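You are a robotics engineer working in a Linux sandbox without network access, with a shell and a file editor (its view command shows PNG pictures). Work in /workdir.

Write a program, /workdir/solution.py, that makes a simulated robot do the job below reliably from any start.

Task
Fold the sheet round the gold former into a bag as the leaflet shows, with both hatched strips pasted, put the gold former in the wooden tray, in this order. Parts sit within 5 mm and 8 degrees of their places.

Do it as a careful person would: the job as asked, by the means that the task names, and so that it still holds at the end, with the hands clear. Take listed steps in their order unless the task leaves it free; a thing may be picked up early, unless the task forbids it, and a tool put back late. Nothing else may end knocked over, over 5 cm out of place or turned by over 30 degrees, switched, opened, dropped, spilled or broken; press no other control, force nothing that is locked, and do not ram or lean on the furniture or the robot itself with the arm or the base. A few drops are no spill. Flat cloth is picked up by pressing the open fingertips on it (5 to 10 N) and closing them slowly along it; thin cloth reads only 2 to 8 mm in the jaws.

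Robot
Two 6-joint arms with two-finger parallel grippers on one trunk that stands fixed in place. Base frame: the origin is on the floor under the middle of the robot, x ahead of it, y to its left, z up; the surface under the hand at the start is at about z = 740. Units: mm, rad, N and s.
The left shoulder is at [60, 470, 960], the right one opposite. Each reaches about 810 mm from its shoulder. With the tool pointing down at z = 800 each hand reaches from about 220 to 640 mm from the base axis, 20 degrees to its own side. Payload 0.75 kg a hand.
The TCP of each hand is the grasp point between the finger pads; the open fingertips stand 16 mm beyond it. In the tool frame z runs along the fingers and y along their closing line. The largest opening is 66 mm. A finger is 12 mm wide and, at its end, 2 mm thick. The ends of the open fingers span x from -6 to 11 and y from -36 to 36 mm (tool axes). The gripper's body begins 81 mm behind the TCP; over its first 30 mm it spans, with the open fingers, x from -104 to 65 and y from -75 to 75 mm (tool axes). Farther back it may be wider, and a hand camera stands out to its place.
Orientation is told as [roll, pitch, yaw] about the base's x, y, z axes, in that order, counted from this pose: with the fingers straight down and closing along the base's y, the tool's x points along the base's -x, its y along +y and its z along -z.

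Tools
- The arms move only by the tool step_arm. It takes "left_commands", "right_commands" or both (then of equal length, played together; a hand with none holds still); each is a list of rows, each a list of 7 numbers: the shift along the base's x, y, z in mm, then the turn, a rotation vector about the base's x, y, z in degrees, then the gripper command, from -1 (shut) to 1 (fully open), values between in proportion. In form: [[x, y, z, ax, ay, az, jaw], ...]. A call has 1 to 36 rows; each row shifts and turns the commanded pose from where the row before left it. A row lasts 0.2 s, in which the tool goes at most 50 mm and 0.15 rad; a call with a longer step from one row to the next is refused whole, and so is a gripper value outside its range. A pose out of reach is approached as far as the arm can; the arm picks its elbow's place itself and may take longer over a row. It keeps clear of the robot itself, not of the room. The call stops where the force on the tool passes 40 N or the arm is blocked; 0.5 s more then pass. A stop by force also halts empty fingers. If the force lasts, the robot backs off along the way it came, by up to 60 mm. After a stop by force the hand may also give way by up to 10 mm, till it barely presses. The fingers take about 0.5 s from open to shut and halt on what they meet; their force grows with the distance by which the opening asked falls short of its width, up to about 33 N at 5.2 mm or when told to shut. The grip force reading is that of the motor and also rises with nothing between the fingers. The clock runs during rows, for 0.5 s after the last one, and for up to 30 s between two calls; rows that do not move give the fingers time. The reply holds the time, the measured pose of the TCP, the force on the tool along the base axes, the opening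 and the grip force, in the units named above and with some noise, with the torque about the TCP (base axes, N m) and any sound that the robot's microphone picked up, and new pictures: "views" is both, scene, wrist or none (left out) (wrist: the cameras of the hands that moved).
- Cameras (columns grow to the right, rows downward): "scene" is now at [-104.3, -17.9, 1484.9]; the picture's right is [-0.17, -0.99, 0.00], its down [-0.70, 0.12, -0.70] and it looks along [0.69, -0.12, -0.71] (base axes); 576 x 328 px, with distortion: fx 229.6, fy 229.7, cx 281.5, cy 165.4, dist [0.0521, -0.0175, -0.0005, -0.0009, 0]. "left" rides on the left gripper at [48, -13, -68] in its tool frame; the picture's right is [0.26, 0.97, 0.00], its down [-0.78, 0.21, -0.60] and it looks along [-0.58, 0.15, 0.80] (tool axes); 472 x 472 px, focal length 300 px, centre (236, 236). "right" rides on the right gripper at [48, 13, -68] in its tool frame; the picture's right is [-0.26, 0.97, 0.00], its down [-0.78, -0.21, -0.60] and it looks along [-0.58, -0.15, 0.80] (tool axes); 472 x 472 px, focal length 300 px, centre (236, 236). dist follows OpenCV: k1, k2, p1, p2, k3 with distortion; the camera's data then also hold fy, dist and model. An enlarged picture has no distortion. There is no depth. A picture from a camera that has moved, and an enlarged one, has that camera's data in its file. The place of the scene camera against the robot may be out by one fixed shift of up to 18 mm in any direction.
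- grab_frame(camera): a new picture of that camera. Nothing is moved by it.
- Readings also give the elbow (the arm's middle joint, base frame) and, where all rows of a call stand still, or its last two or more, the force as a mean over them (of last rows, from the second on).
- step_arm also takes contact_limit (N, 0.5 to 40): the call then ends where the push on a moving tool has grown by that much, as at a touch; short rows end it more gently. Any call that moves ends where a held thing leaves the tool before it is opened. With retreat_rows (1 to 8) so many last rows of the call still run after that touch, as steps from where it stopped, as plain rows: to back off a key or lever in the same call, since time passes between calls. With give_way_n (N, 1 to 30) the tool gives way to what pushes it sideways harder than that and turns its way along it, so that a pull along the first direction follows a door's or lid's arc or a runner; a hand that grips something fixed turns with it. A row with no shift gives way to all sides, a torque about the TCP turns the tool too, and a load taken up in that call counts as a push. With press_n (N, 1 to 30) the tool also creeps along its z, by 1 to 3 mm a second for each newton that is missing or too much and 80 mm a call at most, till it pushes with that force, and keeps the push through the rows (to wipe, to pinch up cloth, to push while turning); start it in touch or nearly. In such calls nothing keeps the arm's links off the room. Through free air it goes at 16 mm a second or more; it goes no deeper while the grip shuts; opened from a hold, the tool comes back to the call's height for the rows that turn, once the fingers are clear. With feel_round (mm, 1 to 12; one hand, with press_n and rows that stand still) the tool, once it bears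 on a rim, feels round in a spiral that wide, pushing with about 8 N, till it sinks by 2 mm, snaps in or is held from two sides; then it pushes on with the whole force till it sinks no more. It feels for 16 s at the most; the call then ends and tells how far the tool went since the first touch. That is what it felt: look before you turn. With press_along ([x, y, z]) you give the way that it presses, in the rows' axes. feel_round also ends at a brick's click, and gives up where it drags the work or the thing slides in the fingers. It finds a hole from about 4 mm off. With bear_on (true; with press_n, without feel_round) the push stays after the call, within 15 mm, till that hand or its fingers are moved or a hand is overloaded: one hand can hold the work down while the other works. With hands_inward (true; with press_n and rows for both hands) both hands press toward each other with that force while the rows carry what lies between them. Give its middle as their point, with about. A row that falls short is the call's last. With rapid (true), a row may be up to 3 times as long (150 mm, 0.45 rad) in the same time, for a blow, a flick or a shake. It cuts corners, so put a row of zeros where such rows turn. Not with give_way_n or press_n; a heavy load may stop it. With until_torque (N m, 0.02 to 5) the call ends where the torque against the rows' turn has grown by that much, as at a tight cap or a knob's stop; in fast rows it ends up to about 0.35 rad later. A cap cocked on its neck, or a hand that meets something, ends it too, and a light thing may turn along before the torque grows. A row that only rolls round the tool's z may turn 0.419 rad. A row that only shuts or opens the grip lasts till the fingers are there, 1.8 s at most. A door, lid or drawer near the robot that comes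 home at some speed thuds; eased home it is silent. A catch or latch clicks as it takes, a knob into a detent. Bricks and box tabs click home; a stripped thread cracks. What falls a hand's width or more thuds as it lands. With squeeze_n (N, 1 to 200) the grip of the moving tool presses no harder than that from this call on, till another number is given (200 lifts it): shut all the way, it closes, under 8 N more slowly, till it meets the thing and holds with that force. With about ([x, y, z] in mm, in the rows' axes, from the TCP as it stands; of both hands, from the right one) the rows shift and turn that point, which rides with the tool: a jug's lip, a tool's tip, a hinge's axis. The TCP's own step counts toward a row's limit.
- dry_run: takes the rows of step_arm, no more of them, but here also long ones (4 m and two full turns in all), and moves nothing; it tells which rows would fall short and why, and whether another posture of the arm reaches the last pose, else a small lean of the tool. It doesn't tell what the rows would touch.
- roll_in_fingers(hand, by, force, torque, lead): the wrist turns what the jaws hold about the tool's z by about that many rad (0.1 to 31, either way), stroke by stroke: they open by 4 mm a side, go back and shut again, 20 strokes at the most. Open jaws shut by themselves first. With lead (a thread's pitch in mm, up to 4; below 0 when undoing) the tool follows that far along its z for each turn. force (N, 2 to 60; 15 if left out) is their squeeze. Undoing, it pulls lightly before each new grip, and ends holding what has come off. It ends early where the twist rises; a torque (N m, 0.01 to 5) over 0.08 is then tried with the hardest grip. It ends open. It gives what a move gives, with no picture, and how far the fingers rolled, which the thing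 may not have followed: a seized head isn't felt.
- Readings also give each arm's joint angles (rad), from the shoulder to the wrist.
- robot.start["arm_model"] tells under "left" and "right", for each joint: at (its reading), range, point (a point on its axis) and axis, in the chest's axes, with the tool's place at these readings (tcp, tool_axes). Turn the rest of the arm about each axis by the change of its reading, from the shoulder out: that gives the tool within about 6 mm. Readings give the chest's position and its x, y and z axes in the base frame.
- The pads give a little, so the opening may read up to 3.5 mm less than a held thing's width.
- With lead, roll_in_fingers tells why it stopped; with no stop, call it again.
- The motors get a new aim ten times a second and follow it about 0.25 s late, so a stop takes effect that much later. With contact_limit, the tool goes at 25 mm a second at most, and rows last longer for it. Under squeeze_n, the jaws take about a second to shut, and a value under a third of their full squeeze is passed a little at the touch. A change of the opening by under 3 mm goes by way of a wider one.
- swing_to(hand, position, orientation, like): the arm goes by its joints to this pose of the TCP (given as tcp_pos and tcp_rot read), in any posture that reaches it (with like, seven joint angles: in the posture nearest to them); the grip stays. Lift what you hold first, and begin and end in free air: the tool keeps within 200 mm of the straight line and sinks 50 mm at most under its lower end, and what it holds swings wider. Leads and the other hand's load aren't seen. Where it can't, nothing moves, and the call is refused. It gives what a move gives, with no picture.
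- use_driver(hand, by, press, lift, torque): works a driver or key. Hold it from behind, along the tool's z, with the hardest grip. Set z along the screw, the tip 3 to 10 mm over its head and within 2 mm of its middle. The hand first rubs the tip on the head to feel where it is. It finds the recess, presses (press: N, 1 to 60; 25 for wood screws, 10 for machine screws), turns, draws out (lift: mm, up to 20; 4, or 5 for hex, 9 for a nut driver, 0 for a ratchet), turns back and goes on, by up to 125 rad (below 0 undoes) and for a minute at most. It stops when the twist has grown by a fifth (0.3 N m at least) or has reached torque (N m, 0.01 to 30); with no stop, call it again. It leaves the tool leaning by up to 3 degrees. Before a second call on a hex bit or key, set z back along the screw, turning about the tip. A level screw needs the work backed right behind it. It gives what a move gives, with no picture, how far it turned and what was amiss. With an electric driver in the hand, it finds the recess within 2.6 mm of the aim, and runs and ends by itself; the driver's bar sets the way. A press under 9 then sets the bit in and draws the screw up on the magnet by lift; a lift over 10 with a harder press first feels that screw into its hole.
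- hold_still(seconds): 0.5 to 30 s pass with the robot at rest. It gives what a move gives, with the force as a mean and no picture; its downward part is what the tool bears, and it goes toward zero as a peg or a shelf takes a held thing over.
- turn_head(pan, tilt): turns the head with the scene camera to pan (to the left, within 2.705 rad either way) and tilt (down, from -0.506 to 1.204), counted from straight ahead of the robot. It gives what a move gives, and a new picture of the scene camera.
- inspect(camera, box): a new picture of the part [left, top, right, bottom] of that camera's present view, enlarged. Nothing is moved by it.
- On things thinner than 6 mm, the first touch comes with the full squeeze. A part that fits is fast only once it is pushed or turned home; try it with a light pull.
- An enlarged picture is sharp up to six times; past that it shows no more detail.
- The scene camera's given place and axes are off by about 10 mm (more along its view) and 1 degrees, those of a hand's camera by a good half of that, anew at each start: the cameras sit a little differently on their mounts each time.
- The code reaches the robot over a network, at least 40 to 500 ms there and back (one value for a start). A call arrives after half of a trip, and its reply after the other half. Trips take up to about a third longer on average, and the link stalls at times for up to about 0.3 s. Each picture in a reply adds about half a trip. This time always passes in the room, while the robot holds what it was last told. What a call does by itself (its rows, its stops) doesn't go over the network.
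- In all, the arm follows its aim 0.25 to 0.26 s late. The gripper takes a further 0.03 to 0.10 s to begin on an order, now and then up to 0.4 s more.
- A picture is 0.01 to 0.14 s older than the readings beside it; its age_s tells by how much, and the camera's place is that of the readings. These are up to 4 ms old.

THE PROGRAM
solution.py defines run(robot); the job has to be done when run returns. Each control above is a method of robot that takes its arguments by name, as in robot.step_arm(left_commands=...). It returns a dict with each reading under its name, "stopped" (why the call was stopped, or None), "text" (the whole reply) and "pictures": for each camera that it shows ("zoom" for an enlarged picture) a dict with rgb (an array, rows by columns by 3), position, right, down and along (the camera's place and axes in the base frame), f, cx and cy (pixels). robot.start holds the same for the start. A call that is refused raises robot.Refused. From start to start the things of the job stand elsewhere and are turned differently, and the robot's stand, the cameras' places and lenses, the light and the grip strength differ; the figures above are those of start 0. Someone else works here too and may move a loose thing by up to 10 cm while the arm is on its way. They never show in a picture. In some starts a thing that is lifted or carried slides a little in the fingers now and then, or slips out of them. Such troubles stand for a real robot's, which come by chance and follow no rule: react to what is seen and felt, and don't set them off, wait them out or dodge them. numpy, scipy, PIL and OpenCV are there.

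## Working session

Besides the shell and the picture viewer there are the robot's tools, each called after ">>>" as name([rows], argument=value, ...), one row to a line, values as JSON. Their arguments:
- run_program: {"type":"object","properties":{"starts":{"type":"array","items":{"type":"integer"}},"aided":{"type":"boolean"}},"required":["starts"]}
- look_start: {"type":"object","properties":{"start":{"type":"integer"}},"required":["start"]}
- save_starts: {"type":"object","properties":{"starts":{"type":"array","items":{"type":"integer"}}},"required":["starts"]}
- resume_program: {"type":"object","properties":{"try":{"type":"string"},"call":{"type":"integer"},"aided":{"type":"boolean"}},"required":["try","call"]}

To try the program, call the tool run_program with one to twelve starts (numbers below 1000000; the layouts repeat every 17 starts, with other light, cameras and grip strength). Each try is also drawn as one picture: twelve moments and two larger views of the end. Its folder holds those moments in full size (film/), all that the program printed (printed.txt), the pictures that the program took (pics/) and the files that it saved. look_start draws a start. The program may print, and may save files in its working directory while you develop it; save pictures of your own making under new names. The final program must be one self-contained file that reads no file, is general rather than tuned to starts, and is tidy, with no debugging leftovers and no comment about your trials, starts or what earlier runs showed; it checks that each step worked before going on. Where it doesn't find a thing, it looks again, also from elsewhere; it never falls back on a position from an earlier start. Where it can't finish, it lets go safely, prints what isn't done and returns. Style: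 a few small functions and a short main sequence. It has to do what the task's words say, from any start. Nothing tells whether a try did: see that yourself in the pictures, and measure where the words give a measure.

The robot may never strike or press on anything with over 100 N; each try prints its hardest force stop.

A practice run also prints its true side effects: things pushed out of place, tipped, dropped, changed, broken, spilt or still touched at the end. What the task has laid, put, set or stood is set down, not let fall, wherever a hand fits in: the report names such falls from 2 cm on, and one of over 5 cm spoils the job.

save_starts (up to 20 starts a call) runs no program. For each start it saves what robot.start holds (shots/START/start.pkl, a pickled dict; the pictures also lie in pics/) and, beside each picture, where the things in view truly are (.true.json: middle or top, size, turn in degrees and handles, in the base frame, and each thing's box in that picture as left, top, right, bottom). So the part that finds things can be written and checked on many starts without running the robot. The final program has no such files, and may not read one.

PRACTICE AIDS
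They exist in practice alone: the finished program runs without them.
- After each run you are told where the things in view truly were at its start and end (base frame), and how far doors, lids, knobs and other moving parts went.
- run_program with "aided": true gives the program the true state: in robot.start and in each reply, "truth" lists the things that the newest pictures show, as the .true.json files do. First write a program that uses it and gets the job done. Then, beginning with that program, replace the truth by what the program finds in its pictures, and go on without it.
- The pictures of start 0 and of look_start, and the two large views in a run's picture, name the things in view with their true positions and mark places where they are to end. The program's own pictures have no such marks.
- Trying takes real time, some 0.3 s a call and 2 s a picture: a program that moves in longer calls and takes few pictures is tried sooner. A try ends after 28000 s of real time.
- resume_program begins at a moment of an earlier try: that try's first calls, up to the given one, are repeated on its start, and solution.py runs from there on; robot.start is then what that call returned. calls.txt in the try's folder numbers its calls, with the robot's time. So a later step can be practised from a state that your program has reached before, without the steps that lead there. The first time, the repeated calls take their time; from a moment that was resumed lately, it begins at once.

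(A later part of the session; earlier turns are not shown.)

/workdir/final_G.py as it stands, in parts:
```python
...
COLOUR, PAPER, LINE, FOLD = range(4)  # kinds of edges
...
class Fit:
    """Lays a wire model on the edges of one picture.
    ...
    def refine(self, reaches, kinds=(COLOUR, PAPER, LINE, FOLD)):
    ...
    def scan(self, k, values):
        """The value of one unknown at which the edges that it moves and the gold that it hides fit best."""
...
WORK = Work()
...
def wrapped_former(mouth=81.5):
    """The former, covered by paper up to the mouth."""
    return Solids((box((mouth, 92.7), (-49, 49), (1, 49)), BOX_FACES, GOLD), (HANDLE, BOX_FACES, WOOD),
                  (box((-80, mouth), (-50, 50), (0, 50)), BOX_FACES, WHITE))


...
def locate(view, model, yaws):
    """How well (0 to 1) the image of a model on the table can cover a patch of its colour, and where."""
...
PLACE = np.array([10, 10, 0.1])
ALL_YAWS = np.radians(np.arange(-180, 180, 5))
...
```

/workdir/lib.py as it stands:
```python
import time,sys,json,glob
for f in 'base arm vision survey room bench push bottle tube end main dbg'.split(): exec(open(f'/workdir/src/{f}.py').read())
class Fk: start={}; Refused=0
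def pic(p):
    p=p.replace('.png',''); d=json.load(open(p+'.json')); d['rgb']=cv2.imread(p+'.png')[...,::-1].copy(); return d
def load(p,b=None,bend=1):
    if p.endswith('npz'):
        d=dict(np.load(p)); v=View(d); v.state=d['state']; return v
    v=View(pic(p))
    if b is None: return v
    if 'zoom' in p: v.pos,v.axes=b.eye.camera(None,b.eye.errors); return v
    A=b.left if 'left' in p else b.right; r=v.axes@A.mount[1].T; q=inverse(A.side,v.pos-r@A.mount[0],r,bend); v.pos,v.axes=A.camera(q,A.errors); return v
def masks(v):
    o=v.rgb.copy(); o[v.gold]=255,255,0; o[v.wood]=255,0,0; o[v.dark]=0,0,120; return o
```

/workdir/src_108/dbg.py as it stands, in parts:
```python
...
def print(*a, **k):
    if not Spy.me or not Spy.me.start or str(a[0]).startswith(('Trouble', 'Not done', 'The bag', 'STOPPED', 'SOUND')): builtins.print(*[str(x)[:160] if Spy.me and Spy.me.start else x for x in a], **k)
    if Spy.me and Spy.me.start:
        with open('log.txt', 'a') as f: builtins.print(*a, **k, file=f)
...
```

>>> run_program(starts=[263,264,265,266,267,268])

```text
start 263: the program ran to its end; ended at 787 s after 388 calls; force stops 0; side effects: none; picture: runs/109_start263/film.png
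truly, at the start (base frame, mm): white scored sheet middle [408.0, 120.0, 740.0], turned 107.0 degrees; gold former middle [376.0, 110.0, 765.0], turned 107.0 degrees; tray top [405.0, -125.0, 745.0], turned -86.0 degrees; white scored sheet right back flap middle [369.0, 243.0, 760.0], turned to 6.4 degrees (shut 90.0, open 0.0); white scored sheet right point flap middle [462.0, 270.0, 759.0], turned to -0.0 degrees (shut 90.0, open 0.0); white scored sheet right side flap middle [384.0, 191.0, 746.0], turned to 11.4 degrees (shut 90.0, open 0.0); white scored sheet right tuck flap middle [474.0, 219.0, 746.0], turned to -0.0 degrees (shut 90.0, open 0.0); white scored sheet bottom flap middle [506.0, 150.0, 748.0], turned to 19.9 degrees (shut 90.0, open 0.0); paste bottle middle [380.0, 430.0, 821.0], turned -90.0 degrees; white scored sheet left side flap middle [429.0, 48.0, 745.0], turned to 11.4 degrees (shut 90.0, open 0.0); white scored sheet left tuck flap middle [518.0, 76.0, 745.0], turned to -0.0 degrees (shut 90.0, open 0.0); leaflet middle [687.0, 233.0, 873.0], turned -95.0 degrees; white scored sheet left back flap middle [446.0, -3.0, 760.0], turned to 6.4 degrees (shut 90.0, open 0.0); white scored sheet left point flap middle [537.0, 28.0, 759.0], turned to -0.0 degrees (shut 90.0, open 0.0); wooden tray middle [405.0, -125.0, 750.0], turned -86.0 degrees
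truly, at the end (base frame, mm): white scored sheet middle [327.0, 287.0, 740.0], turned -176.0 degrees; gold former middle [406.0, -126.0, 769.0], turned 94.0 degrees; paste bottle middle [382.0, 429.0, 821.0], turned -85.0 degrees; white scored sheet left point flap middle [341.0, 369.0, 774.0], turned to 88.8 degrees (shut 90.0, open 0.0); white scored sheet left tuck flap middle [357.0, 369.0, 765.0], turned to 88.7 degrees (shut 90.0, open 0.0); white scored sheet right point flap middle [300.0, 366.0, 776.0], turned to 88.7 degrees (shut 90.0, open 0.0); white scored sheet bottom flap middle [321.0, 369.0, 763.0], turned to 88.8 degrees (shut 90.0, open 0.0); white scored sheet left back flap middle [345.0, 288.0, 790.0], turned to 89.3 degrees (shut 90.0, open 0.0); white scored sheet right tuck flap middle [285.0, 363.0, 766.0], turned to 88.6 degrees (shut 90.0, open 0.0); white scored sheet right back flap middle [308.0, 285.0, 792.0], turned to 90.0 degrees (shut 90.0, open 0.0); white scored sheet right side flap middle [277.0, 282.0, 766.0], turned to 90.2 degrees (shut 90.0, open 0.0)
truly, parts that move: white scored sheet right back flap turns from 90 (shut) to 0 (open) degrees: 6.4 at the start, 5.6 to 90.2 on the way, 90 at the end; white scored sheet right point flap turns from 90 (shut) to 0 (open) degrees: -0 at the start, -0 to 90.6 on the way, 88.7 at the end; white scored sheet right side flap turns from 90 (shut) to 0 (open) degrees: 11.4 at the start, 10 to 90.6 on the way, 90.2 at the end; white scored sheet right tuck flap turns from 90 (shut) to 0 (open) degrees: -0 at the start, -0 to 89.9 on the way, 88.6 at the end; white scored sheet bottom flap turns from 90 (shut) to 0 (open) degrees: 19.9 at the start, 16.5 to 88.8 on the way, 88.8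 at the end; white scored sheet left side flap turns from 90 (shut) to 0 (open) degrees: 11.4 at the start, 11.4 to 91.7 on the way, 91.5 at the end; white scored sheet left tuck flap turns from 90 (shut) to 0 (open) degrees: -0 at the start, -0 to 89.9 on the way, 88.7 at the end; white scored sheet left back flap turns from 90 (shut) to 0 (open) degrees: 6.4 at the start, 6.4 to 89.4 on the way, 89.3 at the end
Trouble while pasting and closing the bottom: the paste bottle has slid in the fingers
The bag is folded and pasted, and the former lies in the tray.

start 264: the program ran to its end; ended at 794 s after 337 calls; force stops 0; side effects: none; picture: runs/109_start264/film.png
truly, at the start (base frame, mm): white scored sheet middle [359.0, 3.0, 740.0], turned 106.0 degrees; gold former middle [327.0, -6.0, 765.0], turned 106.0 degrees; tray top [470.0, -242.0, 745.0], turned -96.0 degrees; white scored sheet left back flap middle [392.0, -120.0, 760.0], turned to 6.4 degrees (shut 90.0, open 0.0); wooden tray middle [470.0, -242.0, 750.0], turned -96.0 degrees; white scored sheet left side flap middle [378.0, -69.0, 745.0], turned to 11.4 degrees (shut 90.0, open 0.0); white scored sheet left point flap middle [485.0, -93.0, 759.0], turned to -0.0 degrees (shut 90.0, open 0.0); white scored sheet left tuck flap middle [468.0, -44.0, 745.0], turned to -0.0 degrees (shut 90.0, open 0.0); white scored sheet right back flap middle [323.0, 127.0, 760.0], turned to 6.4 degrees (shut 90.0, open 0.0); white scored sheet right side flap middle [337.0, 75.0, 746.0], turned to 11.4 degrees (shut 90.0, open 0.0); white scored sheet bottom flap middle [458.0, 31.0, 748.0], turned to 19.9 degrees (shut 90.0, open 0.0); white scored sheet right point flap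 middle [417.0, 152.0, 759.0], turned to -0.0 degrees (shut 90.0, open 0.0); white scored sheet right tuck flap middle [427.0, 100.0, 746.0], turned to -0.0 degrees (shut 90.0, open 0.0); paste bottle middle [380.0, 330.0, 821.0], turned -90.0 degrees; leaflet middle [648.0, 83.0, 873.0], turned -95.0 degrees; finished printed bag middle [760.0, -280.0, 820.0], turned -98.0 degrees
truly, at the end (base frame, mm): white scored sheet middle [336.0, 175.0, 740.0], turned -165.0 degrees; gold former middle [472.0, -242.0, 769.0], turned 84.0 degrees; tray top [470.0, -242.0, 745.0], turned -96.0 degrees; paste bottle middle [379.0, 330.0, 821.0], turned -91.0 degrees; white scored sheet left point flap middle [336.0, 257.0, 774.0], turned to 90.0 degrees (shut 90.0, open 0.0); white scored sheet left tuck flap middle [351.0, 260.0, 765.0], turned to 89.3 degrees (shut 90.0, open 0.0); white scored sheet right point flap middle [296.0, 247.0, 776.0], turned to 90.0 degrees (shut 90.0, open 0.0); white scored sheet bottom flap middle [315.0, 253.0, 763.0], turned to 90.5 degrees (shut 90.0, open 0.0); white scored sheet right tuck flap middle [281.0, 242.0, 766.0], turned to 89.3 degrees (shut 90.0, open 0.0); white scored sheet left back flap middle [355.0, 178.0, 790.0], turned to 90.5 degrees (shut 90.0, open 0.0); wooden tray middle [470.0, -242.0, 750.0], turned -96.0 degrees; white scored sheet right back flap middle [318.0, 169.0, 791.0], turned to 89.6 degrees (shut 90.0, open 0.0); finished printed bag middle [730.0, -430.0, 820.0], turned -107.0 degrees
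truly, parts that move: white scored sheet left back flap turns from 90 (shut) to 0 (open) degrees: 6.4 at the start, 6.4 to 90.7 on the way, 90.5 at the end; white scored sheet left side flap turns from 90 (shut) to 0 (open) degrees: 11.4 at the start, 11.4 to 91.7 on the way, 90.3 at the end; white scored sheet left point flap turns from 90 (shut) to 0 (open) degrees: -0 at the start, -0 to 90.6 on the way, 90 at the end; white scored sheet left tuck flap turns from 90 (shut) to 0 (open) degrees: -0 at the start, -0 to 89.9 on the way, 89.3 at the end; white scored sheet right back flap turns from 90 (shut) to 0 (open) degrees: 6.4 at the start, 6.3 to 89.6 on the way, 89.6 at the end; white scored sheet right side flap turns from 90 (shut) to 0 (open) degrees: 11.4 at the start, 10.7 to 91.5 on the way, 91.3 at the end; white scored sheet bottom flap turns from 90 (shut) to 0 (open) degrees: 19.9 at the start, 16.2 to 90.5 on the way, 90.5 at the end; white scored sheet right point flap turns from 90 (shut) to 0 (open) degrees: -0 at the start, -0 to 90.6 on the way, 90 at the end
The bag is folded and pasted, and the former lies in the tray.

start 265: the program ran to its end; ended at 793 s after 321 calls; force stops 0; side effects: none; picture: runs/109_start265/film.png
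truly, at the start (base frame, mm): white scored sheet middle [481.0, 98.0, 740.0], turned 125.0 degrees; gold former middle [453.0, 79.0, 765.0], turned 125.0 degrees; tray top [450.0, -181.0, 745.0], turned -87.0 degrees; white scored sheet right back flap middle [405.0, 203.0, 760.0], turned to 6.4 degrees (shut 90.0, open 0.0); white scored sheet right side flap middle [436.0, 159.0, 746.0], turned to 11.4 degrees (shut 90.0, open 0.0); white scored sheet right point flap middle [485.0, 257.0, 759.0], turned to -0.0 degrees (shut 90.0, open 0.0); white scored sheet right tuck flap middle [512.0, 213.0, 746.0], turned to -0.0 degrees (shut 90.0, open 0.0); white scored sheet left side flap middle [523.0, 36.0, 745.0], turned to 11.4 degrees (shut 90.0, open 0.0); paste bottle middle [480.0, 380.0, 821.0], turned -90.0 degrees; white scored sheet bottom flap middle [564.0, 157.0, 748.0], turned to 19.9 degrees (shut 90.0, open 0.0); white scored sheet left back flap middle [554.0, -7.0, 760.0], turned to 6.4 degrees (shut 90.0, open 0.0); white scored sheet left tuck flap middle [599.0, 91.0, 745.0], turned to -0.0 degrees (shut 90.0, open 0.0); wooden tray middle [450.0, -181.0, 750.0], turned -87.0 degrees; white scored sheet left point flap middle [632.0, 51.0, 759.0], turned to -0.0 degrees (shut 90.0, open 0.0)
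truly, at the end (base frame, mm): white scored sheet middle [376.0, 238.0, 740.0], turned 172.0 degrees; gold former middle [452.0, -181.0, 769.0], turned 93.0 degrees; tray top [450.0, -181.0, 745.0], turned -87.0 degrees; paste bottle middle [479.0, 380.0, 821.0], turned -90.0 degrees; white scored sheet right point flap middle [365.0, 320.0, 776.0], turned to 90.0 degrees (shut 90.0, open 0.0); white scored sheet left point flap middle [406.0, 314.0, 774.0], turned to 90.0 degrees (shut 90.0, open 0.0); white scored sheet right tuck flap middle [350.0, 321.0, 766.0], turned to 89.2 degrees (shut 90.0, open 0.0); white scored sheet bottom flap middle [386.0, 318.0, 763.0], turned to 90.5 degrees (shut 90.0, open 0.0); white scored sheet left tuck flap middle [422.0, 311.0, 765.0], turned to 89.2 degrees (shut 90.0, open 0.0); white scored sheet right back flap middle [356.0, 239.0, 791.0], turned to 90.7 degrees (shut 90.0, open 0.0); white scored sheet left back flap middle [394.0, 234.0, 790.0], turned to 89.3 degrees (shut 90.0, open 0.0); white scored sheet right side flap middle [326.0, 243.0, 766.0], turned to 90.2 degrees (shut 90.0, open 0.0); white scored sheet left side flap middle [424.0, 230.0, 766.0], turned to 91.5 degrees (shut 90.0, open 0.0)
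truly, parts that move: white scored sheet right back flap turns from 90 (shut) to 0 (open) degrees: 6.4 at the start, 5.5 to 91 on the way, 90.7 at the end; white scored sheet right side flap turns from 90 (shut) to 0 (open) degrees: 11.4 at the start, 9.2 to 90.2 on the way, 90.2 at the end; white scored sheet right point flap turns from 90 (shut) to 0 (open) degrees: -0 at the start, -0 to 90.6 on the way, 90 at the end; white scored sheet right tuck flap turns from 90 (shut) to 0 (open) degrees: -0 at the start, -0 to 89.9 on the way, 89.2 at the end; white scored sheet left side flap turns from 90 (shut) to 0 (open) degrees: 11.4 at the start, 11.4 to 91.7 on the way, 91.5 at the end; white scored sheet bottom flap turns from 90 (shut) to 0 (open) degrees: 19.9 at the start, 16.5 to 90.5 on the way, 90.5 at the end; white scored sheet left back flap turns from 90 (shut) to 0 (open) degrees: 6.4 at the start, 6.4 to 89.3 on the way, 89.3 at the end; white scored sheet left tuck flap turns from 90 (shut) to 0 (open) degrees: -0 at the start, -0 to 89.8 on the way, 89.2 at the end
The bag is folded and pasted, and the former lies in the tray.

start 266: the program ran to its end; ended at 829 s after 347 calls; force stops 0; side effects: none; picture: runs/109_start266/film.png
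truly, at the start (base frame, mm): white scored sheet middle [330.0, 203.0, 740.0], turned -97.0 degrees; gold former middle [364.0, 199.0, 765.0], turned -97.0 degrees; tray top [395.0, -82.0, 745.0], turned -72.0 degrees; white scored sheet right back flap middle [315.0, 75.0, 760.0], turned to 6.4 degrees (shut 90.0, open 0.0); wooden tray middle [395.0, -82.0, 750.0], turned -72.0 degrees; paste bottle middle [380.0, 430.0, 821.0], turned -90.0 degrees; white scored sheet right point flap middle [219.0, 89.0, 759.0], turned to -0.0 degrees (shut 90.0, open 0.0); white scored sheet right side flap middle [322.0, 128.0, 746.0], turned to 11.4 degrees (shut 90.0, open 0.0); white scored sheet right tuck flap middle [229.0, 140.0, 746.0], turned to -0.0 degrees (shut 90.0, open 0.0); white scored sheet left back flap middle [347.0, 330.0, 760.0], turned to 6.4 degrees (shut 90.0, open 0.0); white scored sheet left side flap middle [341.0, 277.0, 745.0], turned to 11.4 degrees (shut 90.0, open 0.0); white scored sheet left point flap middle [251.0, 340.0, 759.0], turned to -0.0 degrees (shut 90.0, open 0.0); white scored sheet bottom flap middle [229.0, 216.0, 748.0], turned to 19.9 degrees (shut 90.0, open 0.0); white scored sheet left tuck flap middle [248.0, 289.0, 745.0], turned to -0.0 degrees (shut 90.0, open 0.0); leaflet middle [725.0, 116.0, 873.0], turned -92.0 degrees
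truly, at the end (base frame, mm): white scored sheet middle [414.0, 288.0, 740.0], turned 153.0 degrees; gold former middle [398.0, -83.0, 769.0], turned 108.0 degrees; tray top [395.0, -82.0, 745.0], turned -72.0 degrees; paste bottle middle [378.0, 430.0, 821.0], turned -89.0 degrees; white scored sheet right point flap middle [435.0, 372.0, 776.0], turned to 73.7 degrees (shut 90.0, open 0.0); white scored sheet right tuck flap middle [419.0, 376.0, 766.0], turned to 81.7 degrees (shut 90.0, open 0.0); white scored sheet left point flap middle [472.0, 353.0, 775.0], turned to 74.1 degrees (shut 90.0, open 0.0); white scored sheet right back flap middle [397.0, 295.0, 792.0], turned to 89.2 degrees (shut 90.0, open 0.0); white scored sheet bottom flap middle [458.0, 372.0, 758.0], turned to 51.5 degrees (shut 90.0, open 0.0); white scored sheet left back flap middle [431.0, 278.0, 790.0], turned to 90.5 degrees (shut 90.0, open 0.0); white scored sheet left tuck flap middle [484.0, 342.0, 765.0], turned to 82.2 degrees (shut 90.0, open 0.0); white scored sheet right side flap middle [370.0, 309.0, 766.0], turned to 91.3 degrees (shut 90.0, open 0.0); white scored sheet left side flap middle [458.0, 264.0, 766.0], turned to 90.3 degrees (shut 90.0, open 0.0)
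truly, parts that move: white scored sheet right back flap turns from 90 (shut) to 0 (open) degrees: 6.4 at the start, 4.8 to 90.5 on the way, 89.2 at the end; white scored sheet right point flap turns from 90 (shut) to 0 (open) degrees: -0 at the start, -0 to 90.5 on the way, 73.7 at the end; white scored sheet right side flap turns from 90 (shut) to 0 (open) degrees: 11.4 at the start, 8.7 to 91.6 on the way, 91.3 at the end; white scored sheet right tuck flap turns from 90 (shut) to 0 (open) degrees: -0 at the start, -0 to 89.8 on the way, 81.7 at the end; white scored sheet left back flap turns from 90 (shut) to 0 (open) degrees: 6.4 at the start, 6.4 to 90.8 on the way, 90.5 at the end; white scored sheet left side flap turns from 90 (shut) to 0 (open) degrees: 11.4 at the start, 11.4 to 91.7 on the way, 90.3 at the end; white scored sheet left point flap turns from 90 (shut) to 0 (open) degrees: -0 at the start, -0 to 90.5 on the way, 74.1 at the end; white scored sheet bottom flap turns from 90 (shut) to 0 (open) degrees: 19.9 at the start, 16.5 to 90.5 on the way, 51.5 at the end
The bag is folded and pasted, and the former lies in the tray.

start 267: the program ran to its end; ended at 791 s after 322 calls; force stops 0; side effects: none; picture: runs/109_start267/film.png
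truly, at the start (base frame, mm): white scored sheet middle [371.0, 152.0, 740.0], turned 145.0 degrees; gold former middle [352.0, 125.0, 765.0], turned 145.0 degrees; tray top [521.0, -205.0, 745.0], turned -91.0 degrees; white scored sheet right back flap middle [264.0, 226.0, 760.0], turned to 6.4 degrees (shut 90.0, open 0.0); white scored sheet right side flap middle [309.0, 194.0, 746.0], turned to 11.4 degrees (shut 90.0, open 0.0); paste bottle middle [430.0, 380.0, 821.0], turned -90.0 degrees; white scored sheet right point flap middle [322.0, 304.0, 759.0], turned to -0.0 degrees (shut 90.0, open 0.0); white scored sheet left back flap middle [475.0, 78.0, 760.0], turned to 6.4 degrees (shut 90.0, open 0.0); white scored sheet left side flap middle [431.0, 108.0, 745.0], turned to 11.4 degrees (shut 90.0, open 0.0); white scored sheet right tuck flap middle [362.0, 271.0, 746.0], turned to -0.0 degrees (shut 90.0, open 0.0); white scored sheet bottom flap middle [430.0, 236.0, 748.0], turned to 19.9 degrees (shut 90.0, open 0.0); wooden tray middle [521.0, -205.0, 750.0], turned -91.0 degrees; white scored sheet left tuck flap middle [485.0, 185.0, 745.0], turned to -0.0 degrees (shut 90.0, open 0.0); white scored sheet left point flap middle [529.0, 158.0, 759.0], turned to -0.0 degrees (shut 90.0, open 0.0)
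truly, at the end (base frame, mm): white scored sheet middle [337.0, 234.0, 740.0], turned -176.0 degrees; gold former middle [528.0, -205.0, 769.0], turned 88.0 degrees; tray top [521.0, -205.0, 745.0], turned -91.0 degrees; paste bottle middle [429.0, 380.0, 821.0], turned -89.0 degrees; white scored sheet left point flap middle [352.0, 315.0, 774.0], turned to 90.0 degrees (shut 90.0, open 0.0); white scored sheet left tuck flap middle [367.0, 315.0, 765.0], turned to 89.2 degrees (shut 90.0, open 0.0); white scored sheet right point flap middle [310.0, 312.0, 776.0], turned to 90.0 degrees (shut 90.0, open 0.0); white scored sheet bottom flap middle [331.0, 315.0, 763.0], turned to 90.5 degrees (shut 90.0, open 0.0); white scored sheet right tuck flap middle [295.0, 310.0, 766.0], turned to 89.2 degrees (shut 90.0, open 0.0); white scored sheet left back flap middle [355.0, 234.0, 790.0], turned to 89.3 degrees (shut 90.0, open 0.0); white scored sheet right back flap middle [317.0, 232.0, 792.0], turned to 90.6 degrees (shut 90.0, open 0.0); white scored sheet right side flap middle [287.0, 229.0, 766.0], turned to 90.2 degrees (shut 90.0, open 0.0)
truly, parts that move: white scored sheet right back flap turns from 90 (shut) to 0 (open) degrees: 6.4 at the start, 5.4 to 90.8 on the way, 90.6 at the end; white scored sheet right side flap turns from 90 (shut) to 0 (open) degrees: 11.4 at the start, 10.2 to 90.2 on the way, 90.2 at the end; white scored sheet right point flap turns from 90 (shut) to 0 (open) degrees: -0 at the start, -0 to 90.5 on the way, 90 at the end; white scored sheet left back flap turns from 90 (shut) to 0 (open) degrees: 6.4 at the start, 6.4 to 89.4 on the way, 89.3 at the end; white scored sheet left side flap turns from 90 (shut) to 0 (open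) degrees: 11.4 at the start, 11.4 to 91.7 on the way, 91.5 at the end; white scored sheet right tuck flap turns from 90 (shut) to 0 (open) degrees: -0 at the start, -0 to 89.8 on the way, 89.2 at the end; white scored sheet bottom flap turns from 90 (shut) to 0 (open) degrees: 19.9 at the start, 16.5 to 90.5 on the way, 90.5 at the end; white scored sheet left tuck flap turns from 90 (shut) to 0 (open) degrees: -0 at the start, -0 to 89.9 on the way, 89.2 at the end
The bag is folded and pasted, and the former lies in the tray.

start 268: the program ran to its end; ended at 903 s after 374 calls; force stops 1, the hardest at 40 N; side effects: none; picture: runs/109_start268/film.png
truly, at the start (base frame, mm): white scored sheet middle [439.0, 254.0, 740.0], turned 119.0 degrees; gold former middle [409.0, 238.0, 765.0], turned 119.0 degrees; tray top [399.0, -35.0, 745.0], turned -98.0 degrees; paste bottle middle [380.0, 530.0, 821.0], turned -90.0 degrees; white scored sheet right back flap middle [375.0, 367.0, 760.0], turned to 6.4 degrees (shut 90.0, open 0.0); white scored sheet right point flap middle [461.0, 412.0, 759.0], turned to -0.0 degrees (shut 90.0, open 0.0); white scored sheet right side flap middle [401.0, 320.0, 746.0], turned to 11.4 degrees (shut 90.0, open 0.0); wooden tray middle [399.0, -35.0, 750.0], turned -98.0 degrees; white scored sheet right tuck flap middle [483.0, 365.0, 746.0], turned to -0.0 degrees (shut 90.0, open 0.0); white scored sheet bottom flap middle [528.0, 304.0, 748.0], turned to 19.9 degrees (shut 90.0, open 0.0); white scored sheet left side flap middle [473.0, 188.0, 745.0], turned to 11.4 degrees (shut 90.0, open 0.0); white scored sheet left tuck flap middle [555.0, 234.0, 745.0], turned to -0.0 degrees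 (shut 90.0, open 0.0); white scored sheet left back flap middle [499.0, 142.0, 760.0], turned to 6.4 degrees (shut 90.0, open 0.0); white scored sheet left point flap middle [583.0, 190.0, 759.0], turned to -0.0 degrees (shut 90.0, open 0.0); leaflet middle [728.0, 348.0, 873.0], turned -88.0 degrees
truly, at the end (base frame, mm): white scored sheet middle [426.0, 374.0, 740.0], turned 175.0 degrees; gold former middle [403.0, -46.0, 769.0], turned 83.0 degrees; paste bottle middle [381.0, 531.0, 821.0], turned -89.0 degrees; white scored sheet right back flap middle [407.0, 374.0, 791.0], turned to 90.5 degrees (shut 90.0, open 0.0); white scored sheet right point flap middle [412.0, 455.0, 776.0], turned to 90.0 degrees (shut 90.0, open 0.0); white scored sheet left back flap middle [445.0, 371.0, 790.0], turned to 89.5 degrees (shut 90.0, open 0.0); white scored sheet left point flap middle [454.0, 452.0, 774.0], turned to 90.0 degrees (shut 90.0, open 0.0); white scored sheet right tuck flap middle [397.0, 455.0, 766.0], turned to 89.2 degrees (shut 90.0, open 0.0); white scored sheet bottom flap middle [434.0, 455.0, 763.0], turned to 90.5 degrees (shut 90.0, open 0.0); white scored sheet left tuck flap middle [469.0, 449.0, 765.0], turned to 89.2 degrees (shut 90.0, open 0.0); white scored sheet right side flap middle [377.0, 377.0, 766.0], turned to 90.3 degrees (shut 90.0, open 0.0); white scored sheet left side flap middle [476.0, 368.0, 766.0], turned to 91.3 degrees (shut 90.0, open 0.0); leaflet middle [728.0, 348.0, 873.0], turned -88.0 degrees
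truly, parts that move: white scored sheet right back flap turns from 90 (shut) to 0 (open) degrees: 6.4 at the start, 5.9 to 90.8 on the way, 90.5 at the end; white scored sheet right point flap turns from 90 (shut) to 0 (open) degrees: -0 at the start, -0 to 90.6 on the way, 90 at the end; white scored sheet right side flap turns from 90 (shut) to 0 (open) degrees: 11.4 at the start, 10.3 to 90.4 on the way, 90.3 at the end; white scored sheet right tuck flap turns from 90 (shut) to 0 (open) degrees: -0 at the start, -0 to 89.8 on the way, 89.2 at the end; white scored sheet bottom flap turns from 90 (shut) to 0 (open) degrees: 19.9 at the start, 16.5 to 90.5 on the way, 90.5 at the end; white scored sheet left side flap turns from 90 (shut) to 0 (open) degrees: 11.4 at the start, 11.4 to 91.7 on the way, 91.3 at the end; white scored sheet left tuck flap turns from 90 (shut) to 0 (open) degrees: -0 at the start, -0 to 89.8 on the way, 89.2 at the end; white scored sheet left back flap turns from 90 (shut) to 0 (open) degrees: 6.4 at the start, 6.4 to 89.5 on the way, 89.5 at the end
The bag is folded and pasted, and the former lies in the tray.
```

```bash
cd /workdir; ls runs/109_start266/pics | grep -v json | sed 's/.png//' | awk -F_ '$1>215' | tr '\n' ' '; python mont.py m.png 7 0.48 $(ls runs/109_start266/pics/*.png | awk -F'[/_]' '$5>=225 && $5<=345' | head -35); sed -n '/^def bare_spots/,$p' src/bottle.py
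```

```text
219_left 226_left 236_left 239_zoom 240_zoom 243_left 247_left 249_left 251_left 252_zoom 256_left 260_left 262_left 263_zoom 264_left 266_left 269_left 271_left 273_left 275_left 277_left 290_left 292_zoom 311_zoom 352_zoom 358_zoom 359_zoom 360_zoom 361_zoom 363_zoom 368_zoom 370_zoom 372_zoom 374_zoom 376_zoom 378_zoom 380_zoom 383_zoom 385_zoom 386_zoom 390_zoom def bare_spots(bench, name):
    """The places at which a strip is bluer all the way across than the paper beside it: there no paste hides it."""
    along, beside = (np.linspace(-0.88, 0.88, 16), -1.7) if name == 'side' else (np.linspace(-0.7, 0.7, 5), 1.45)
    view = bench.eye.look(bench.at(*strip(bench.work, name, 0)), 400)
    fit = Fit(view, WORK, bench.work, 0, 0.001, 2).refine((6, 3))
    nearby = along[:, None, None] + np.linspace(-1, 1, 15) / len(along)
    points = strip(bench.work, name, nearby, np.r_[beside, np.linspace(-0.7, 0.7, 15)][:, None])
    pixels = view.project(WORK.place(bench.work, points), *fit.camera())
    yellow, seen = view.sample(view.yellow, pixels).mean(2), view.sample(view.dark, pixels).mean((1, 2)) < 0.1
    blue = yellow[:, :1] - yellow[:, 1:]
    print('   blue', (100 * blue.min(1)).round(), (100 * blue.max(1)).round(), seen * 1); show(fit, 'paste')  # DBG
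    return along[seen & (blue.min(1) > 0.35 * np.median(blue.max(1)) + 0.003)]


class Bottle:
    """The paste bottle in the left hand, from its holder and back."""
    GRIP_LEVEL, BAND_LEVEL, REST_LEVEL, CARRY_LEVEL, LEAN = TABLE + 104, TABLE + 114, TABLE + 18, TABLE + 95, 30
    ASIDE = (-40, -20, -60, -5)  # headings off the arm's plane, which keep the wrist from going straight
    NOZZLE = (GRIP_LEVEL - REST_LEVEL) * -Z @ hand(0, LEAN)

    def __init__(self, bench):
        self.bench, self.arm = bench, bench.left
        self.home = self.heading = self.nozzle = self.axis = None

    def take(self):
        bench, arm = self.bench, self.arm
        place = np.r_[bench.room.holder[:2], self.GRIP_LEVEL]
        turns = hand(arm.bearing(place) + self.ASIDE, self.LEAN)
        ways = [Way(place - [[55], [0]] * r[:, 2], np.array([r, r]), OPEN, TCP) for r in turns]
        r = turns[bench.approach(arm, ways, bends=(1,))]
        view = bench.hand_view(arm)
        band = view.on_level(view.project(sight_band(view, -Z)[0]), self.BAND_LEVEL)
        print('   band', band)  # DBG
        if np.linalg.norm(band[:2] - place[:2]) > 36:
            raise Trouble('the paste bottle is not in its holder')
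        bench.move(arm, (np.r_[band[:2], self.GRIP_LEVEL], r), point=TCP, within=2)
        bench.grip(arm, 0)
        self.heading, self.nozzle, self.axis = self.facing(), self.NOZZLE, unit(self.NOZZLE)
        self.watch()
        if np.linalg.norm((self.standing() - bench.room.seat)[:2]) > 9:
            bench.room.seat = self.standing()
        self.home = bench.room.seat

    def standing(self):
        """Where the bottle's shoulder is, seen from above, and the level of its nozzle."""
        shoulder, nozzle = carried(self.arm.pose(point=TCP), np.array([self.nozzle - 32 * self.axis, self.nozzle]))
        return np.r_[shoulder[:2], nozzle[2]]

    def watch(self):
        """Looks how the bottle lies in the fingers now. Returns how far (mm) its nozzle has slid."""
        view, before = self.bench.hand_view(self.arm, on_tool=True), self.nozzle
        if not 25 < self.arm.width < 45:
            raise Trouble('the paste bottle is not in the hand')
        with suppress(Trouble):
            band, axis = sight_band(view, self.axis)
            if unit(band - view.pos) @ axis > 0.52:
                band, axis = sight_rims(view, band, axis)
            if np.linalg.norm(band) < 55:
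                self.nozzle, self.axis = band + BAND_TO_NOZZLE * axis, axis
        t = self.bench.robot.truth.get('paste bottle'); print('   nozzle', self.nozzle, self.axis * 57, self.standing(), (t['centre'], t['tilt']) if t else '', self.arm.width, self.arm.force)  # DBG
        return np.linalg.norm(self.nozzle - before)

    def sits_well(self):
        """Whether nozzle and band are both near their usual places in the hand."""
        nozzle, turn = self.nozzle - self.NOZZLE, self.axis - unit(self.NOZZLE)
        return max(np.linalg.norm(nozzle), np.linalg.norm(nozzle - BAND_TO_NOZZLE * turn)) < 22

    def carry(self, *places, heading, **options):
        """Takes the nozzle through places with the bottle upright."""
        self.bench.move(self.arm, *[(p, upright(heading, self.axis)) for p in places], point=self.nozzle, **options)

    def facing(self):
        ahead = self.arm.pose()[1][:, 2]
        return np.degrees(np.arctan2(ahead[1], ahead[0]))

    def lift(self):
        for _ in range(3):
            place = self.arm.pose(point=self.nozzle)[0]
            if place[2] < self.CARRY_LEVEL - 9:
                self.carry(np.r_[place[:2], self.CARRY_LEVEL], heading=self.facing(), free=False)
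                self.watch()

    def fly(self, place, heading):
        self.lift()
        self.carry(np.r_[place[:2], self.CARRY_LEVEL], heading=heading, step=16)
        self.watch()

    def hover(self, place, heading):
        for _ in range(3):
            self.carry(place, heading=heading, within=1.5)
            if self.watch() < 2.5:
                break

    def draw(self, ends):
        rooms = np.minimum(line_rooms(self.bench, ends, self.nozzle, self.axis), 22)
        heading = self.arm.bearing(ends.mean(0)) + self.ASIDE[rooms.argmax()]
        self.fly(ends[0], heading)
        self.bench.confirm(WORK, self.bench.work, within=10 if self.bench.brace else 5)
        self.hover(ends[0] + 15 * Z, heading)
        self.carry(*ends, ends[1] + 15 * Z, heading=heading, step=4, free=False)
        self.fly(self.home, self.heading)

    def lower(self, seat):
        """Takes the bottle down to a seat, in stages that end just past the holder's rim and past the ring in there.

        What the arm misses by above the rim is made up for. Tells whether the bottle went all the way.
        """
        lead = np.zeros(3)
        self.carry(seat + 44 * Z, heading=self.heading, free=False)
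        for height, slack in ((34, 7), (24, 7), (13.5, 2.4), (6.5, 2.4), (1, 5)):
            with suppress(Trouble):
                self.carry(seat + height * Z + lead, heading=self.heading, step=4.5, free=False)
            self.watch()
            miss = self.standing() - seat - height * Z
            print('    stage', height, miss, lead, seat - self.home)  # DBG
            if miss[2] > slack:
                return False
            lead -= 0.7 * miss * (height > 20)
        return True

    def put_back(self):
        """Lowers the bottle into its holder. Each place where it sticks makes others likelier to be the middle."""
        bench, arm = self.bench, self.arm
        self.watch()
        if np.linalg.norm((self.standing() - self.home)[:2]) > 15:
            self.fly(self.home, self.heading)
        self.hover(self.home + 62 * Z, self.heading)
        seats = self.home + box(np.linspace(-6, 6, 25), np.linspace(-6, 6, 25), (0,))
        odds = np.exp(-((seats - self.home) ** 2).sum(1) / 10)
        for _ in range(12):
            if self.lower(seats[(goes_in(seats, seats) @ odds).argmax()]):
                break
            odds *= 1 - goes_in([self.standing()], seats)[0]
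        bench.grip(arm, OPEN)
        p, r = arm.pose()
        bench.move(arm, (p + 70 * Z - 20 * r[:, 2], r), step=14)
        print('   back', bench.robot.grab_frame(camera='left') and bench.robot.truth.get('paste bottle'))  # DBG


def goes_in(places, middles):
    """The chance that the bottle, at each of some places, goes into a holder at each of some middles."""
    return np.interp(cdist(np.array(places)[:, :2], middles[:, :2]), (1.5, 3.5), (0.85, 0))


def upright(heading, axis):
    """The hand's orientation in which a bottle that lies along this axis of the tool hangs straight down."""
    return hand(heading, np.degrees(np.arctan2(axis[0], axis[2])))


def line_rooms(bench, ends, nozzle=Bottle.NOZZLE, axis=Bottle.NOZZLE):
    """The room for bringing the nozzle down, drawing it between two ends and lifting it, for each heading."""
    bearing, above = bench.left.bearing(ends.mean(-2, keepdims=True)), ends * [1, 1, 0] + Bottle.CARRY_LEVEL * Z
    places = np.concatenate([above[..., :1, :], ends, above[..., 1:, :]], -2)
    ways = [Way(places, upright(bearing + aside, axis), 2 * BOTTLE_RADIUS, nozzle) for aside in Bottle.ASIDE]
    return np.array([bench.room.rate(bench.left, way, 1)[..., -1] for way in ways])


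def paste_room(bench, name, stations):
    """Some room is kept in hand for the way in which the bottle will come to lie in the fingers."""
    return line_rooms(bench, carried(frame(stations), strip(FLAT, name, (-1, 1)))).max(0) - 8


def paste(bench, name):
    """Draws paste along a strip, and again a little lower and to one side wherever none has been laid."""
    bottle, bare = Bottle(bench), np.array([-1.0, 1.0])
    bench.find_holder()
    bottle.take()
    try:
        bottle.lift()
        if not bottle.sits_well():
            raise Trouble('the paste bottle has slid in the fingers')
        for depth, across in zip((1, 3, 5), (0, 0.55, -0.55) if name == 'side' else (0.2, -0.35, 0.65)):
            span = np.clip([bare.max() + 0.3, bare.min() - 0.4], -1.04 if name == 'side' else -1.12, 1)
            bottle.draw(WORK.place(bench.work, strip(bench.work, name, span, across) - depth * Z))
            bare = bare_spots(bench, name)
            if not len(bare):
                break
    finally:
        bottle.put_back()
    if len(bare) > 2:
        raise Trouble(f'the {name} strip takes no paste')
```

View /workdir/m.png

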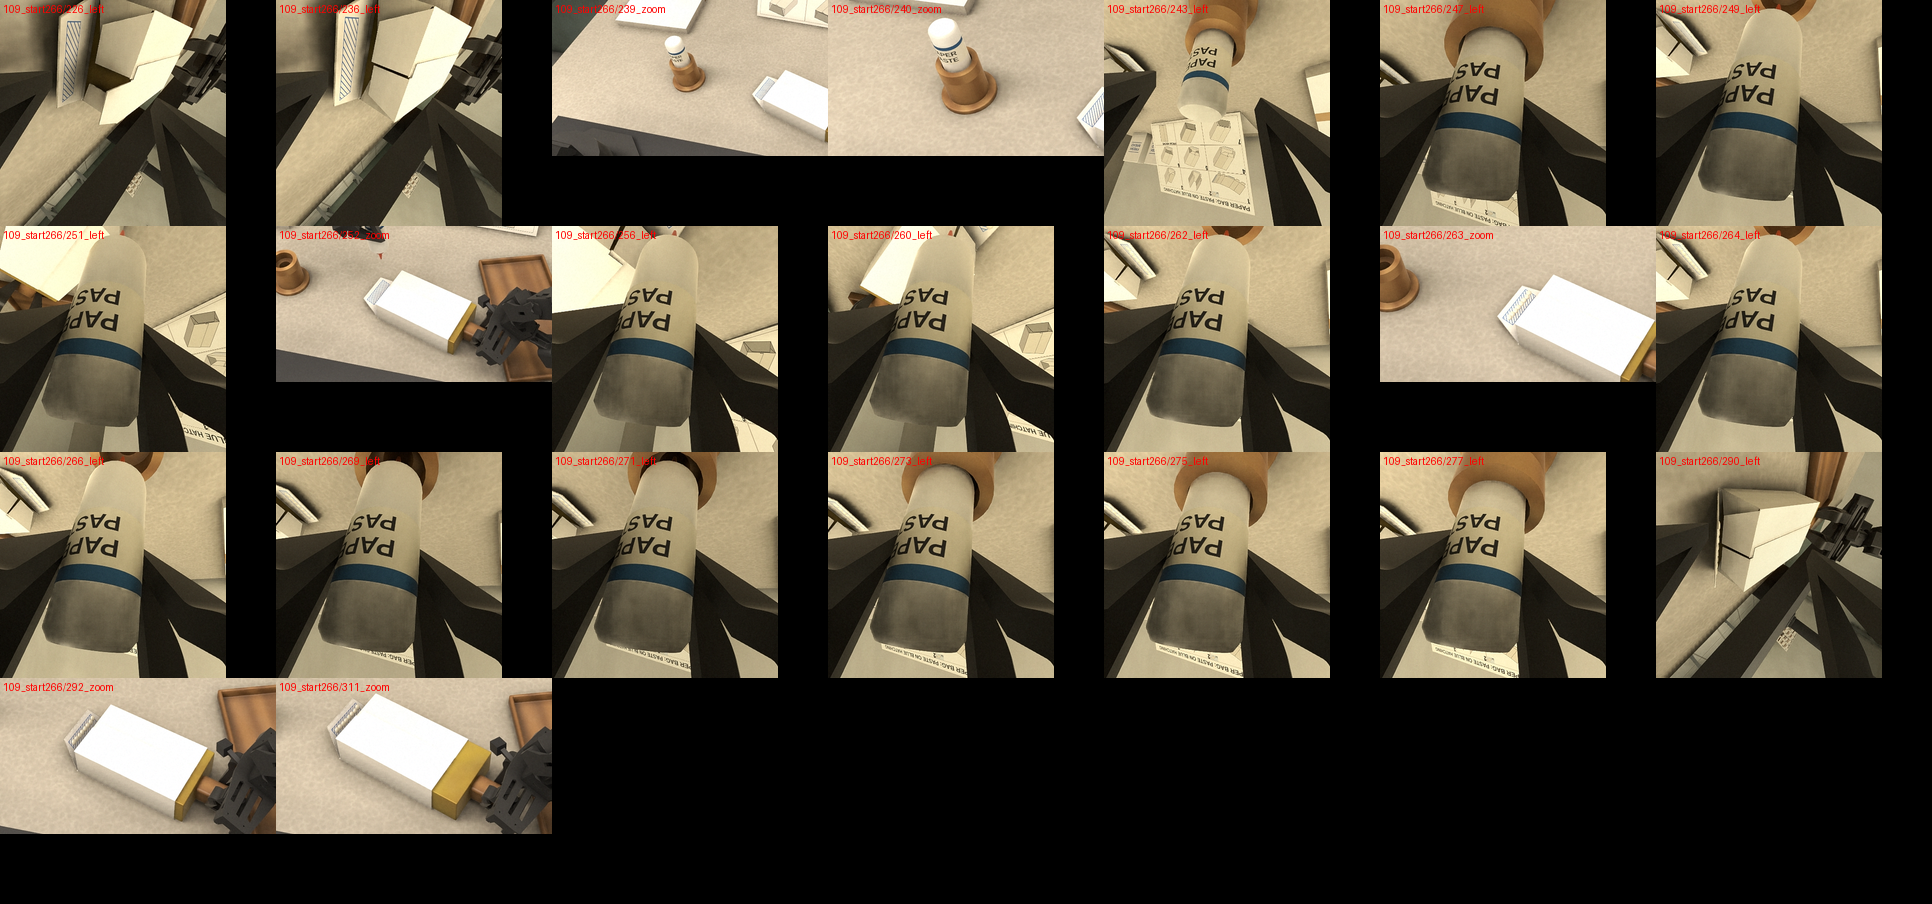

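```bash
cd /workdir && grep -n "def find_mouth" -A6 src/*.py | cut -c1-170; cat > t8.py <<'X'
from lib import *
ds=sorted(glob.glob('runs/10[479]_*'))[int(sys.argv[1])::2]
for d in ds:
    if '254' in d: continue
    fs=sorted(glob.glob(d+'/pics/*.png')); k=max(i for i,f in enumerate(fs) if 'left' in f); v=load(fs[k+1])
    s,g=locate(v,wrapped_former(),ALL_YAWS[10:27]); st=np.r_[g,0,0,0,[np.pi/2]*9]
    fit=Fit(v,WORK,st,np.r_[PLACE,np.zeros(12)],0,15).refine((16,8),(COLOUR,)).refine((16,10,5,3))
    builtins.print(d[-3:],f'{fit.share:.2f}',end=''); fit.scan(BOTTOM,np.radians(np.arange(18,91,6)))
X
(OMP_NUM_THREADS=1 timeout 50 python t8.py 0 > /tmp/a.txt 2>&1 & OMP_NUM_THREADS=1 timeout 50 python t8.py 1 > /tmp/b.txt 2>&1; wait); cat /tmp/a.txt /tmp/b.txt | sort
```

```text
src/tube.py:99:def find_mouth(bench):
src/tube.py-100-    """How far along the former its top is covered by paper."""
src/tube.py-101-    view, u = bench.eye.look(bench.at(0, 0, 25), 400), np.arange(-77, 92)
src/tube.py-102-    pixels = view.project(WORK.place(bench.work, box(u, (-30, 0, 30), (50,)).reshape(-1, 3, 3)))
src/tube.py-103-    paper = 1 - 2 * view.sample(view.gold, pixels) - view.sample(view.dark, pixels)
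src/tube.py-104-    print('   mouth', u[np.cumsum(paper.mean(1)).argmax()])  # DBG
src/tube.py-105-    return u[np.cumsum(paper.mean(1)).argmax()]
245 0.68   scan 14 [-23 -24 -24 -24 -23 -24 -24 -24 -23 -24 -22 -19   0]
246 0.81   scan 14 [-20 -20 -20 -20 -19 -20 -21 -21 -18 -18 -16 -14   0]
247 0.76   scan 14 [-19 -17 -19 -18 -18 -18 -19 -17 -16 -16  -7 -11   0]
248 0.70   scan 14 [-22 -22 -22 -20 -22 -22 -22 -22 -21 -21 -21 -14   0]
249 0.71   scan 14 [-14 -15 -15 -15 -14 -15 -15 -15 -14 -12 -11 -10   0]
250 0.78   scan 14 [-22 -22 -21 -22 -22 -21 -24 -22 -22 -23 -20 -18   0]
251 0.90   scan 14 [-13 -13 -15 -15 -14 -14 -14 -13 -13 -14 -11 -10   0]
252 0.88   scan 14 [-16 -15 -16 -16 -14 -13 -15 -18 -18 -18 -14 -15   0]
253 0.78   scan 14 [-20 -20 -20 -19 -20 -20 -20 -19 -18 -17 -16 -13   0]
255 0.74   scan 14 [-22 -24 -24 -25 -25 -25 -25 -24 -24 -23 -23 -21   0]
256 0.78   scan 14 [-22 -22 -22 -22 -22 -22 -22 -22 -21 -21 -19 -15   0]
257 0.62   scan 14 [-20 -20 -19 -19 -20 -20 -19 -18 -17 -17 -12  -9   0]
258 0.78   scan 14 [-22 -21 -21 -21 -22 -23 -21 -22 -21 -18 -20 -18   0]
259 0.76   scan 14 [-14 -12 -11 -13 -17 -17 -16 -16 -16 -16 -16 -12   0]
260 0.74   scan 14 [-25 -25 -26 -25 -26 -25 -26 -23 -24 -24 -22 -20   0]
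261 0.83   scan 14 [-18 -19 -18 -19 -20 -20 -18 -19 -21 -20 -20 -11   0]
262 0.64   scan 14 [-18 -19 -20 -20 -19 -20 -20 -19 -18 -18 -14 -11   0]
263 0.87   scan 14 [-22 -21 -21 -21 -22 -23 -22 -22 -18 -19 -18 -11   0]
264 0.81   scan 14 [-21 -22 -22 -21 -19 -21 -21 -20 -19 -19 -15   0  -1]
265 0.77   scan 14 [-21 -20 -20 -20 -21 -21 -20 -21 -21 -21 -19 -13   0]
266 0.91   scan 14 [-16 -16 -17 -18 -14   0   0 -15  -6  -7  -9 -10  -7]
267 0.80   scan 14 [-22 -23 -24 -22 -23 -23 -24 -24 -24 -24 -23 -19   0]
268 0.77   scan 14 [-19 -19 -19 -19 -19 -18 -18 -20 -19 -20 -18 -13   0]
```

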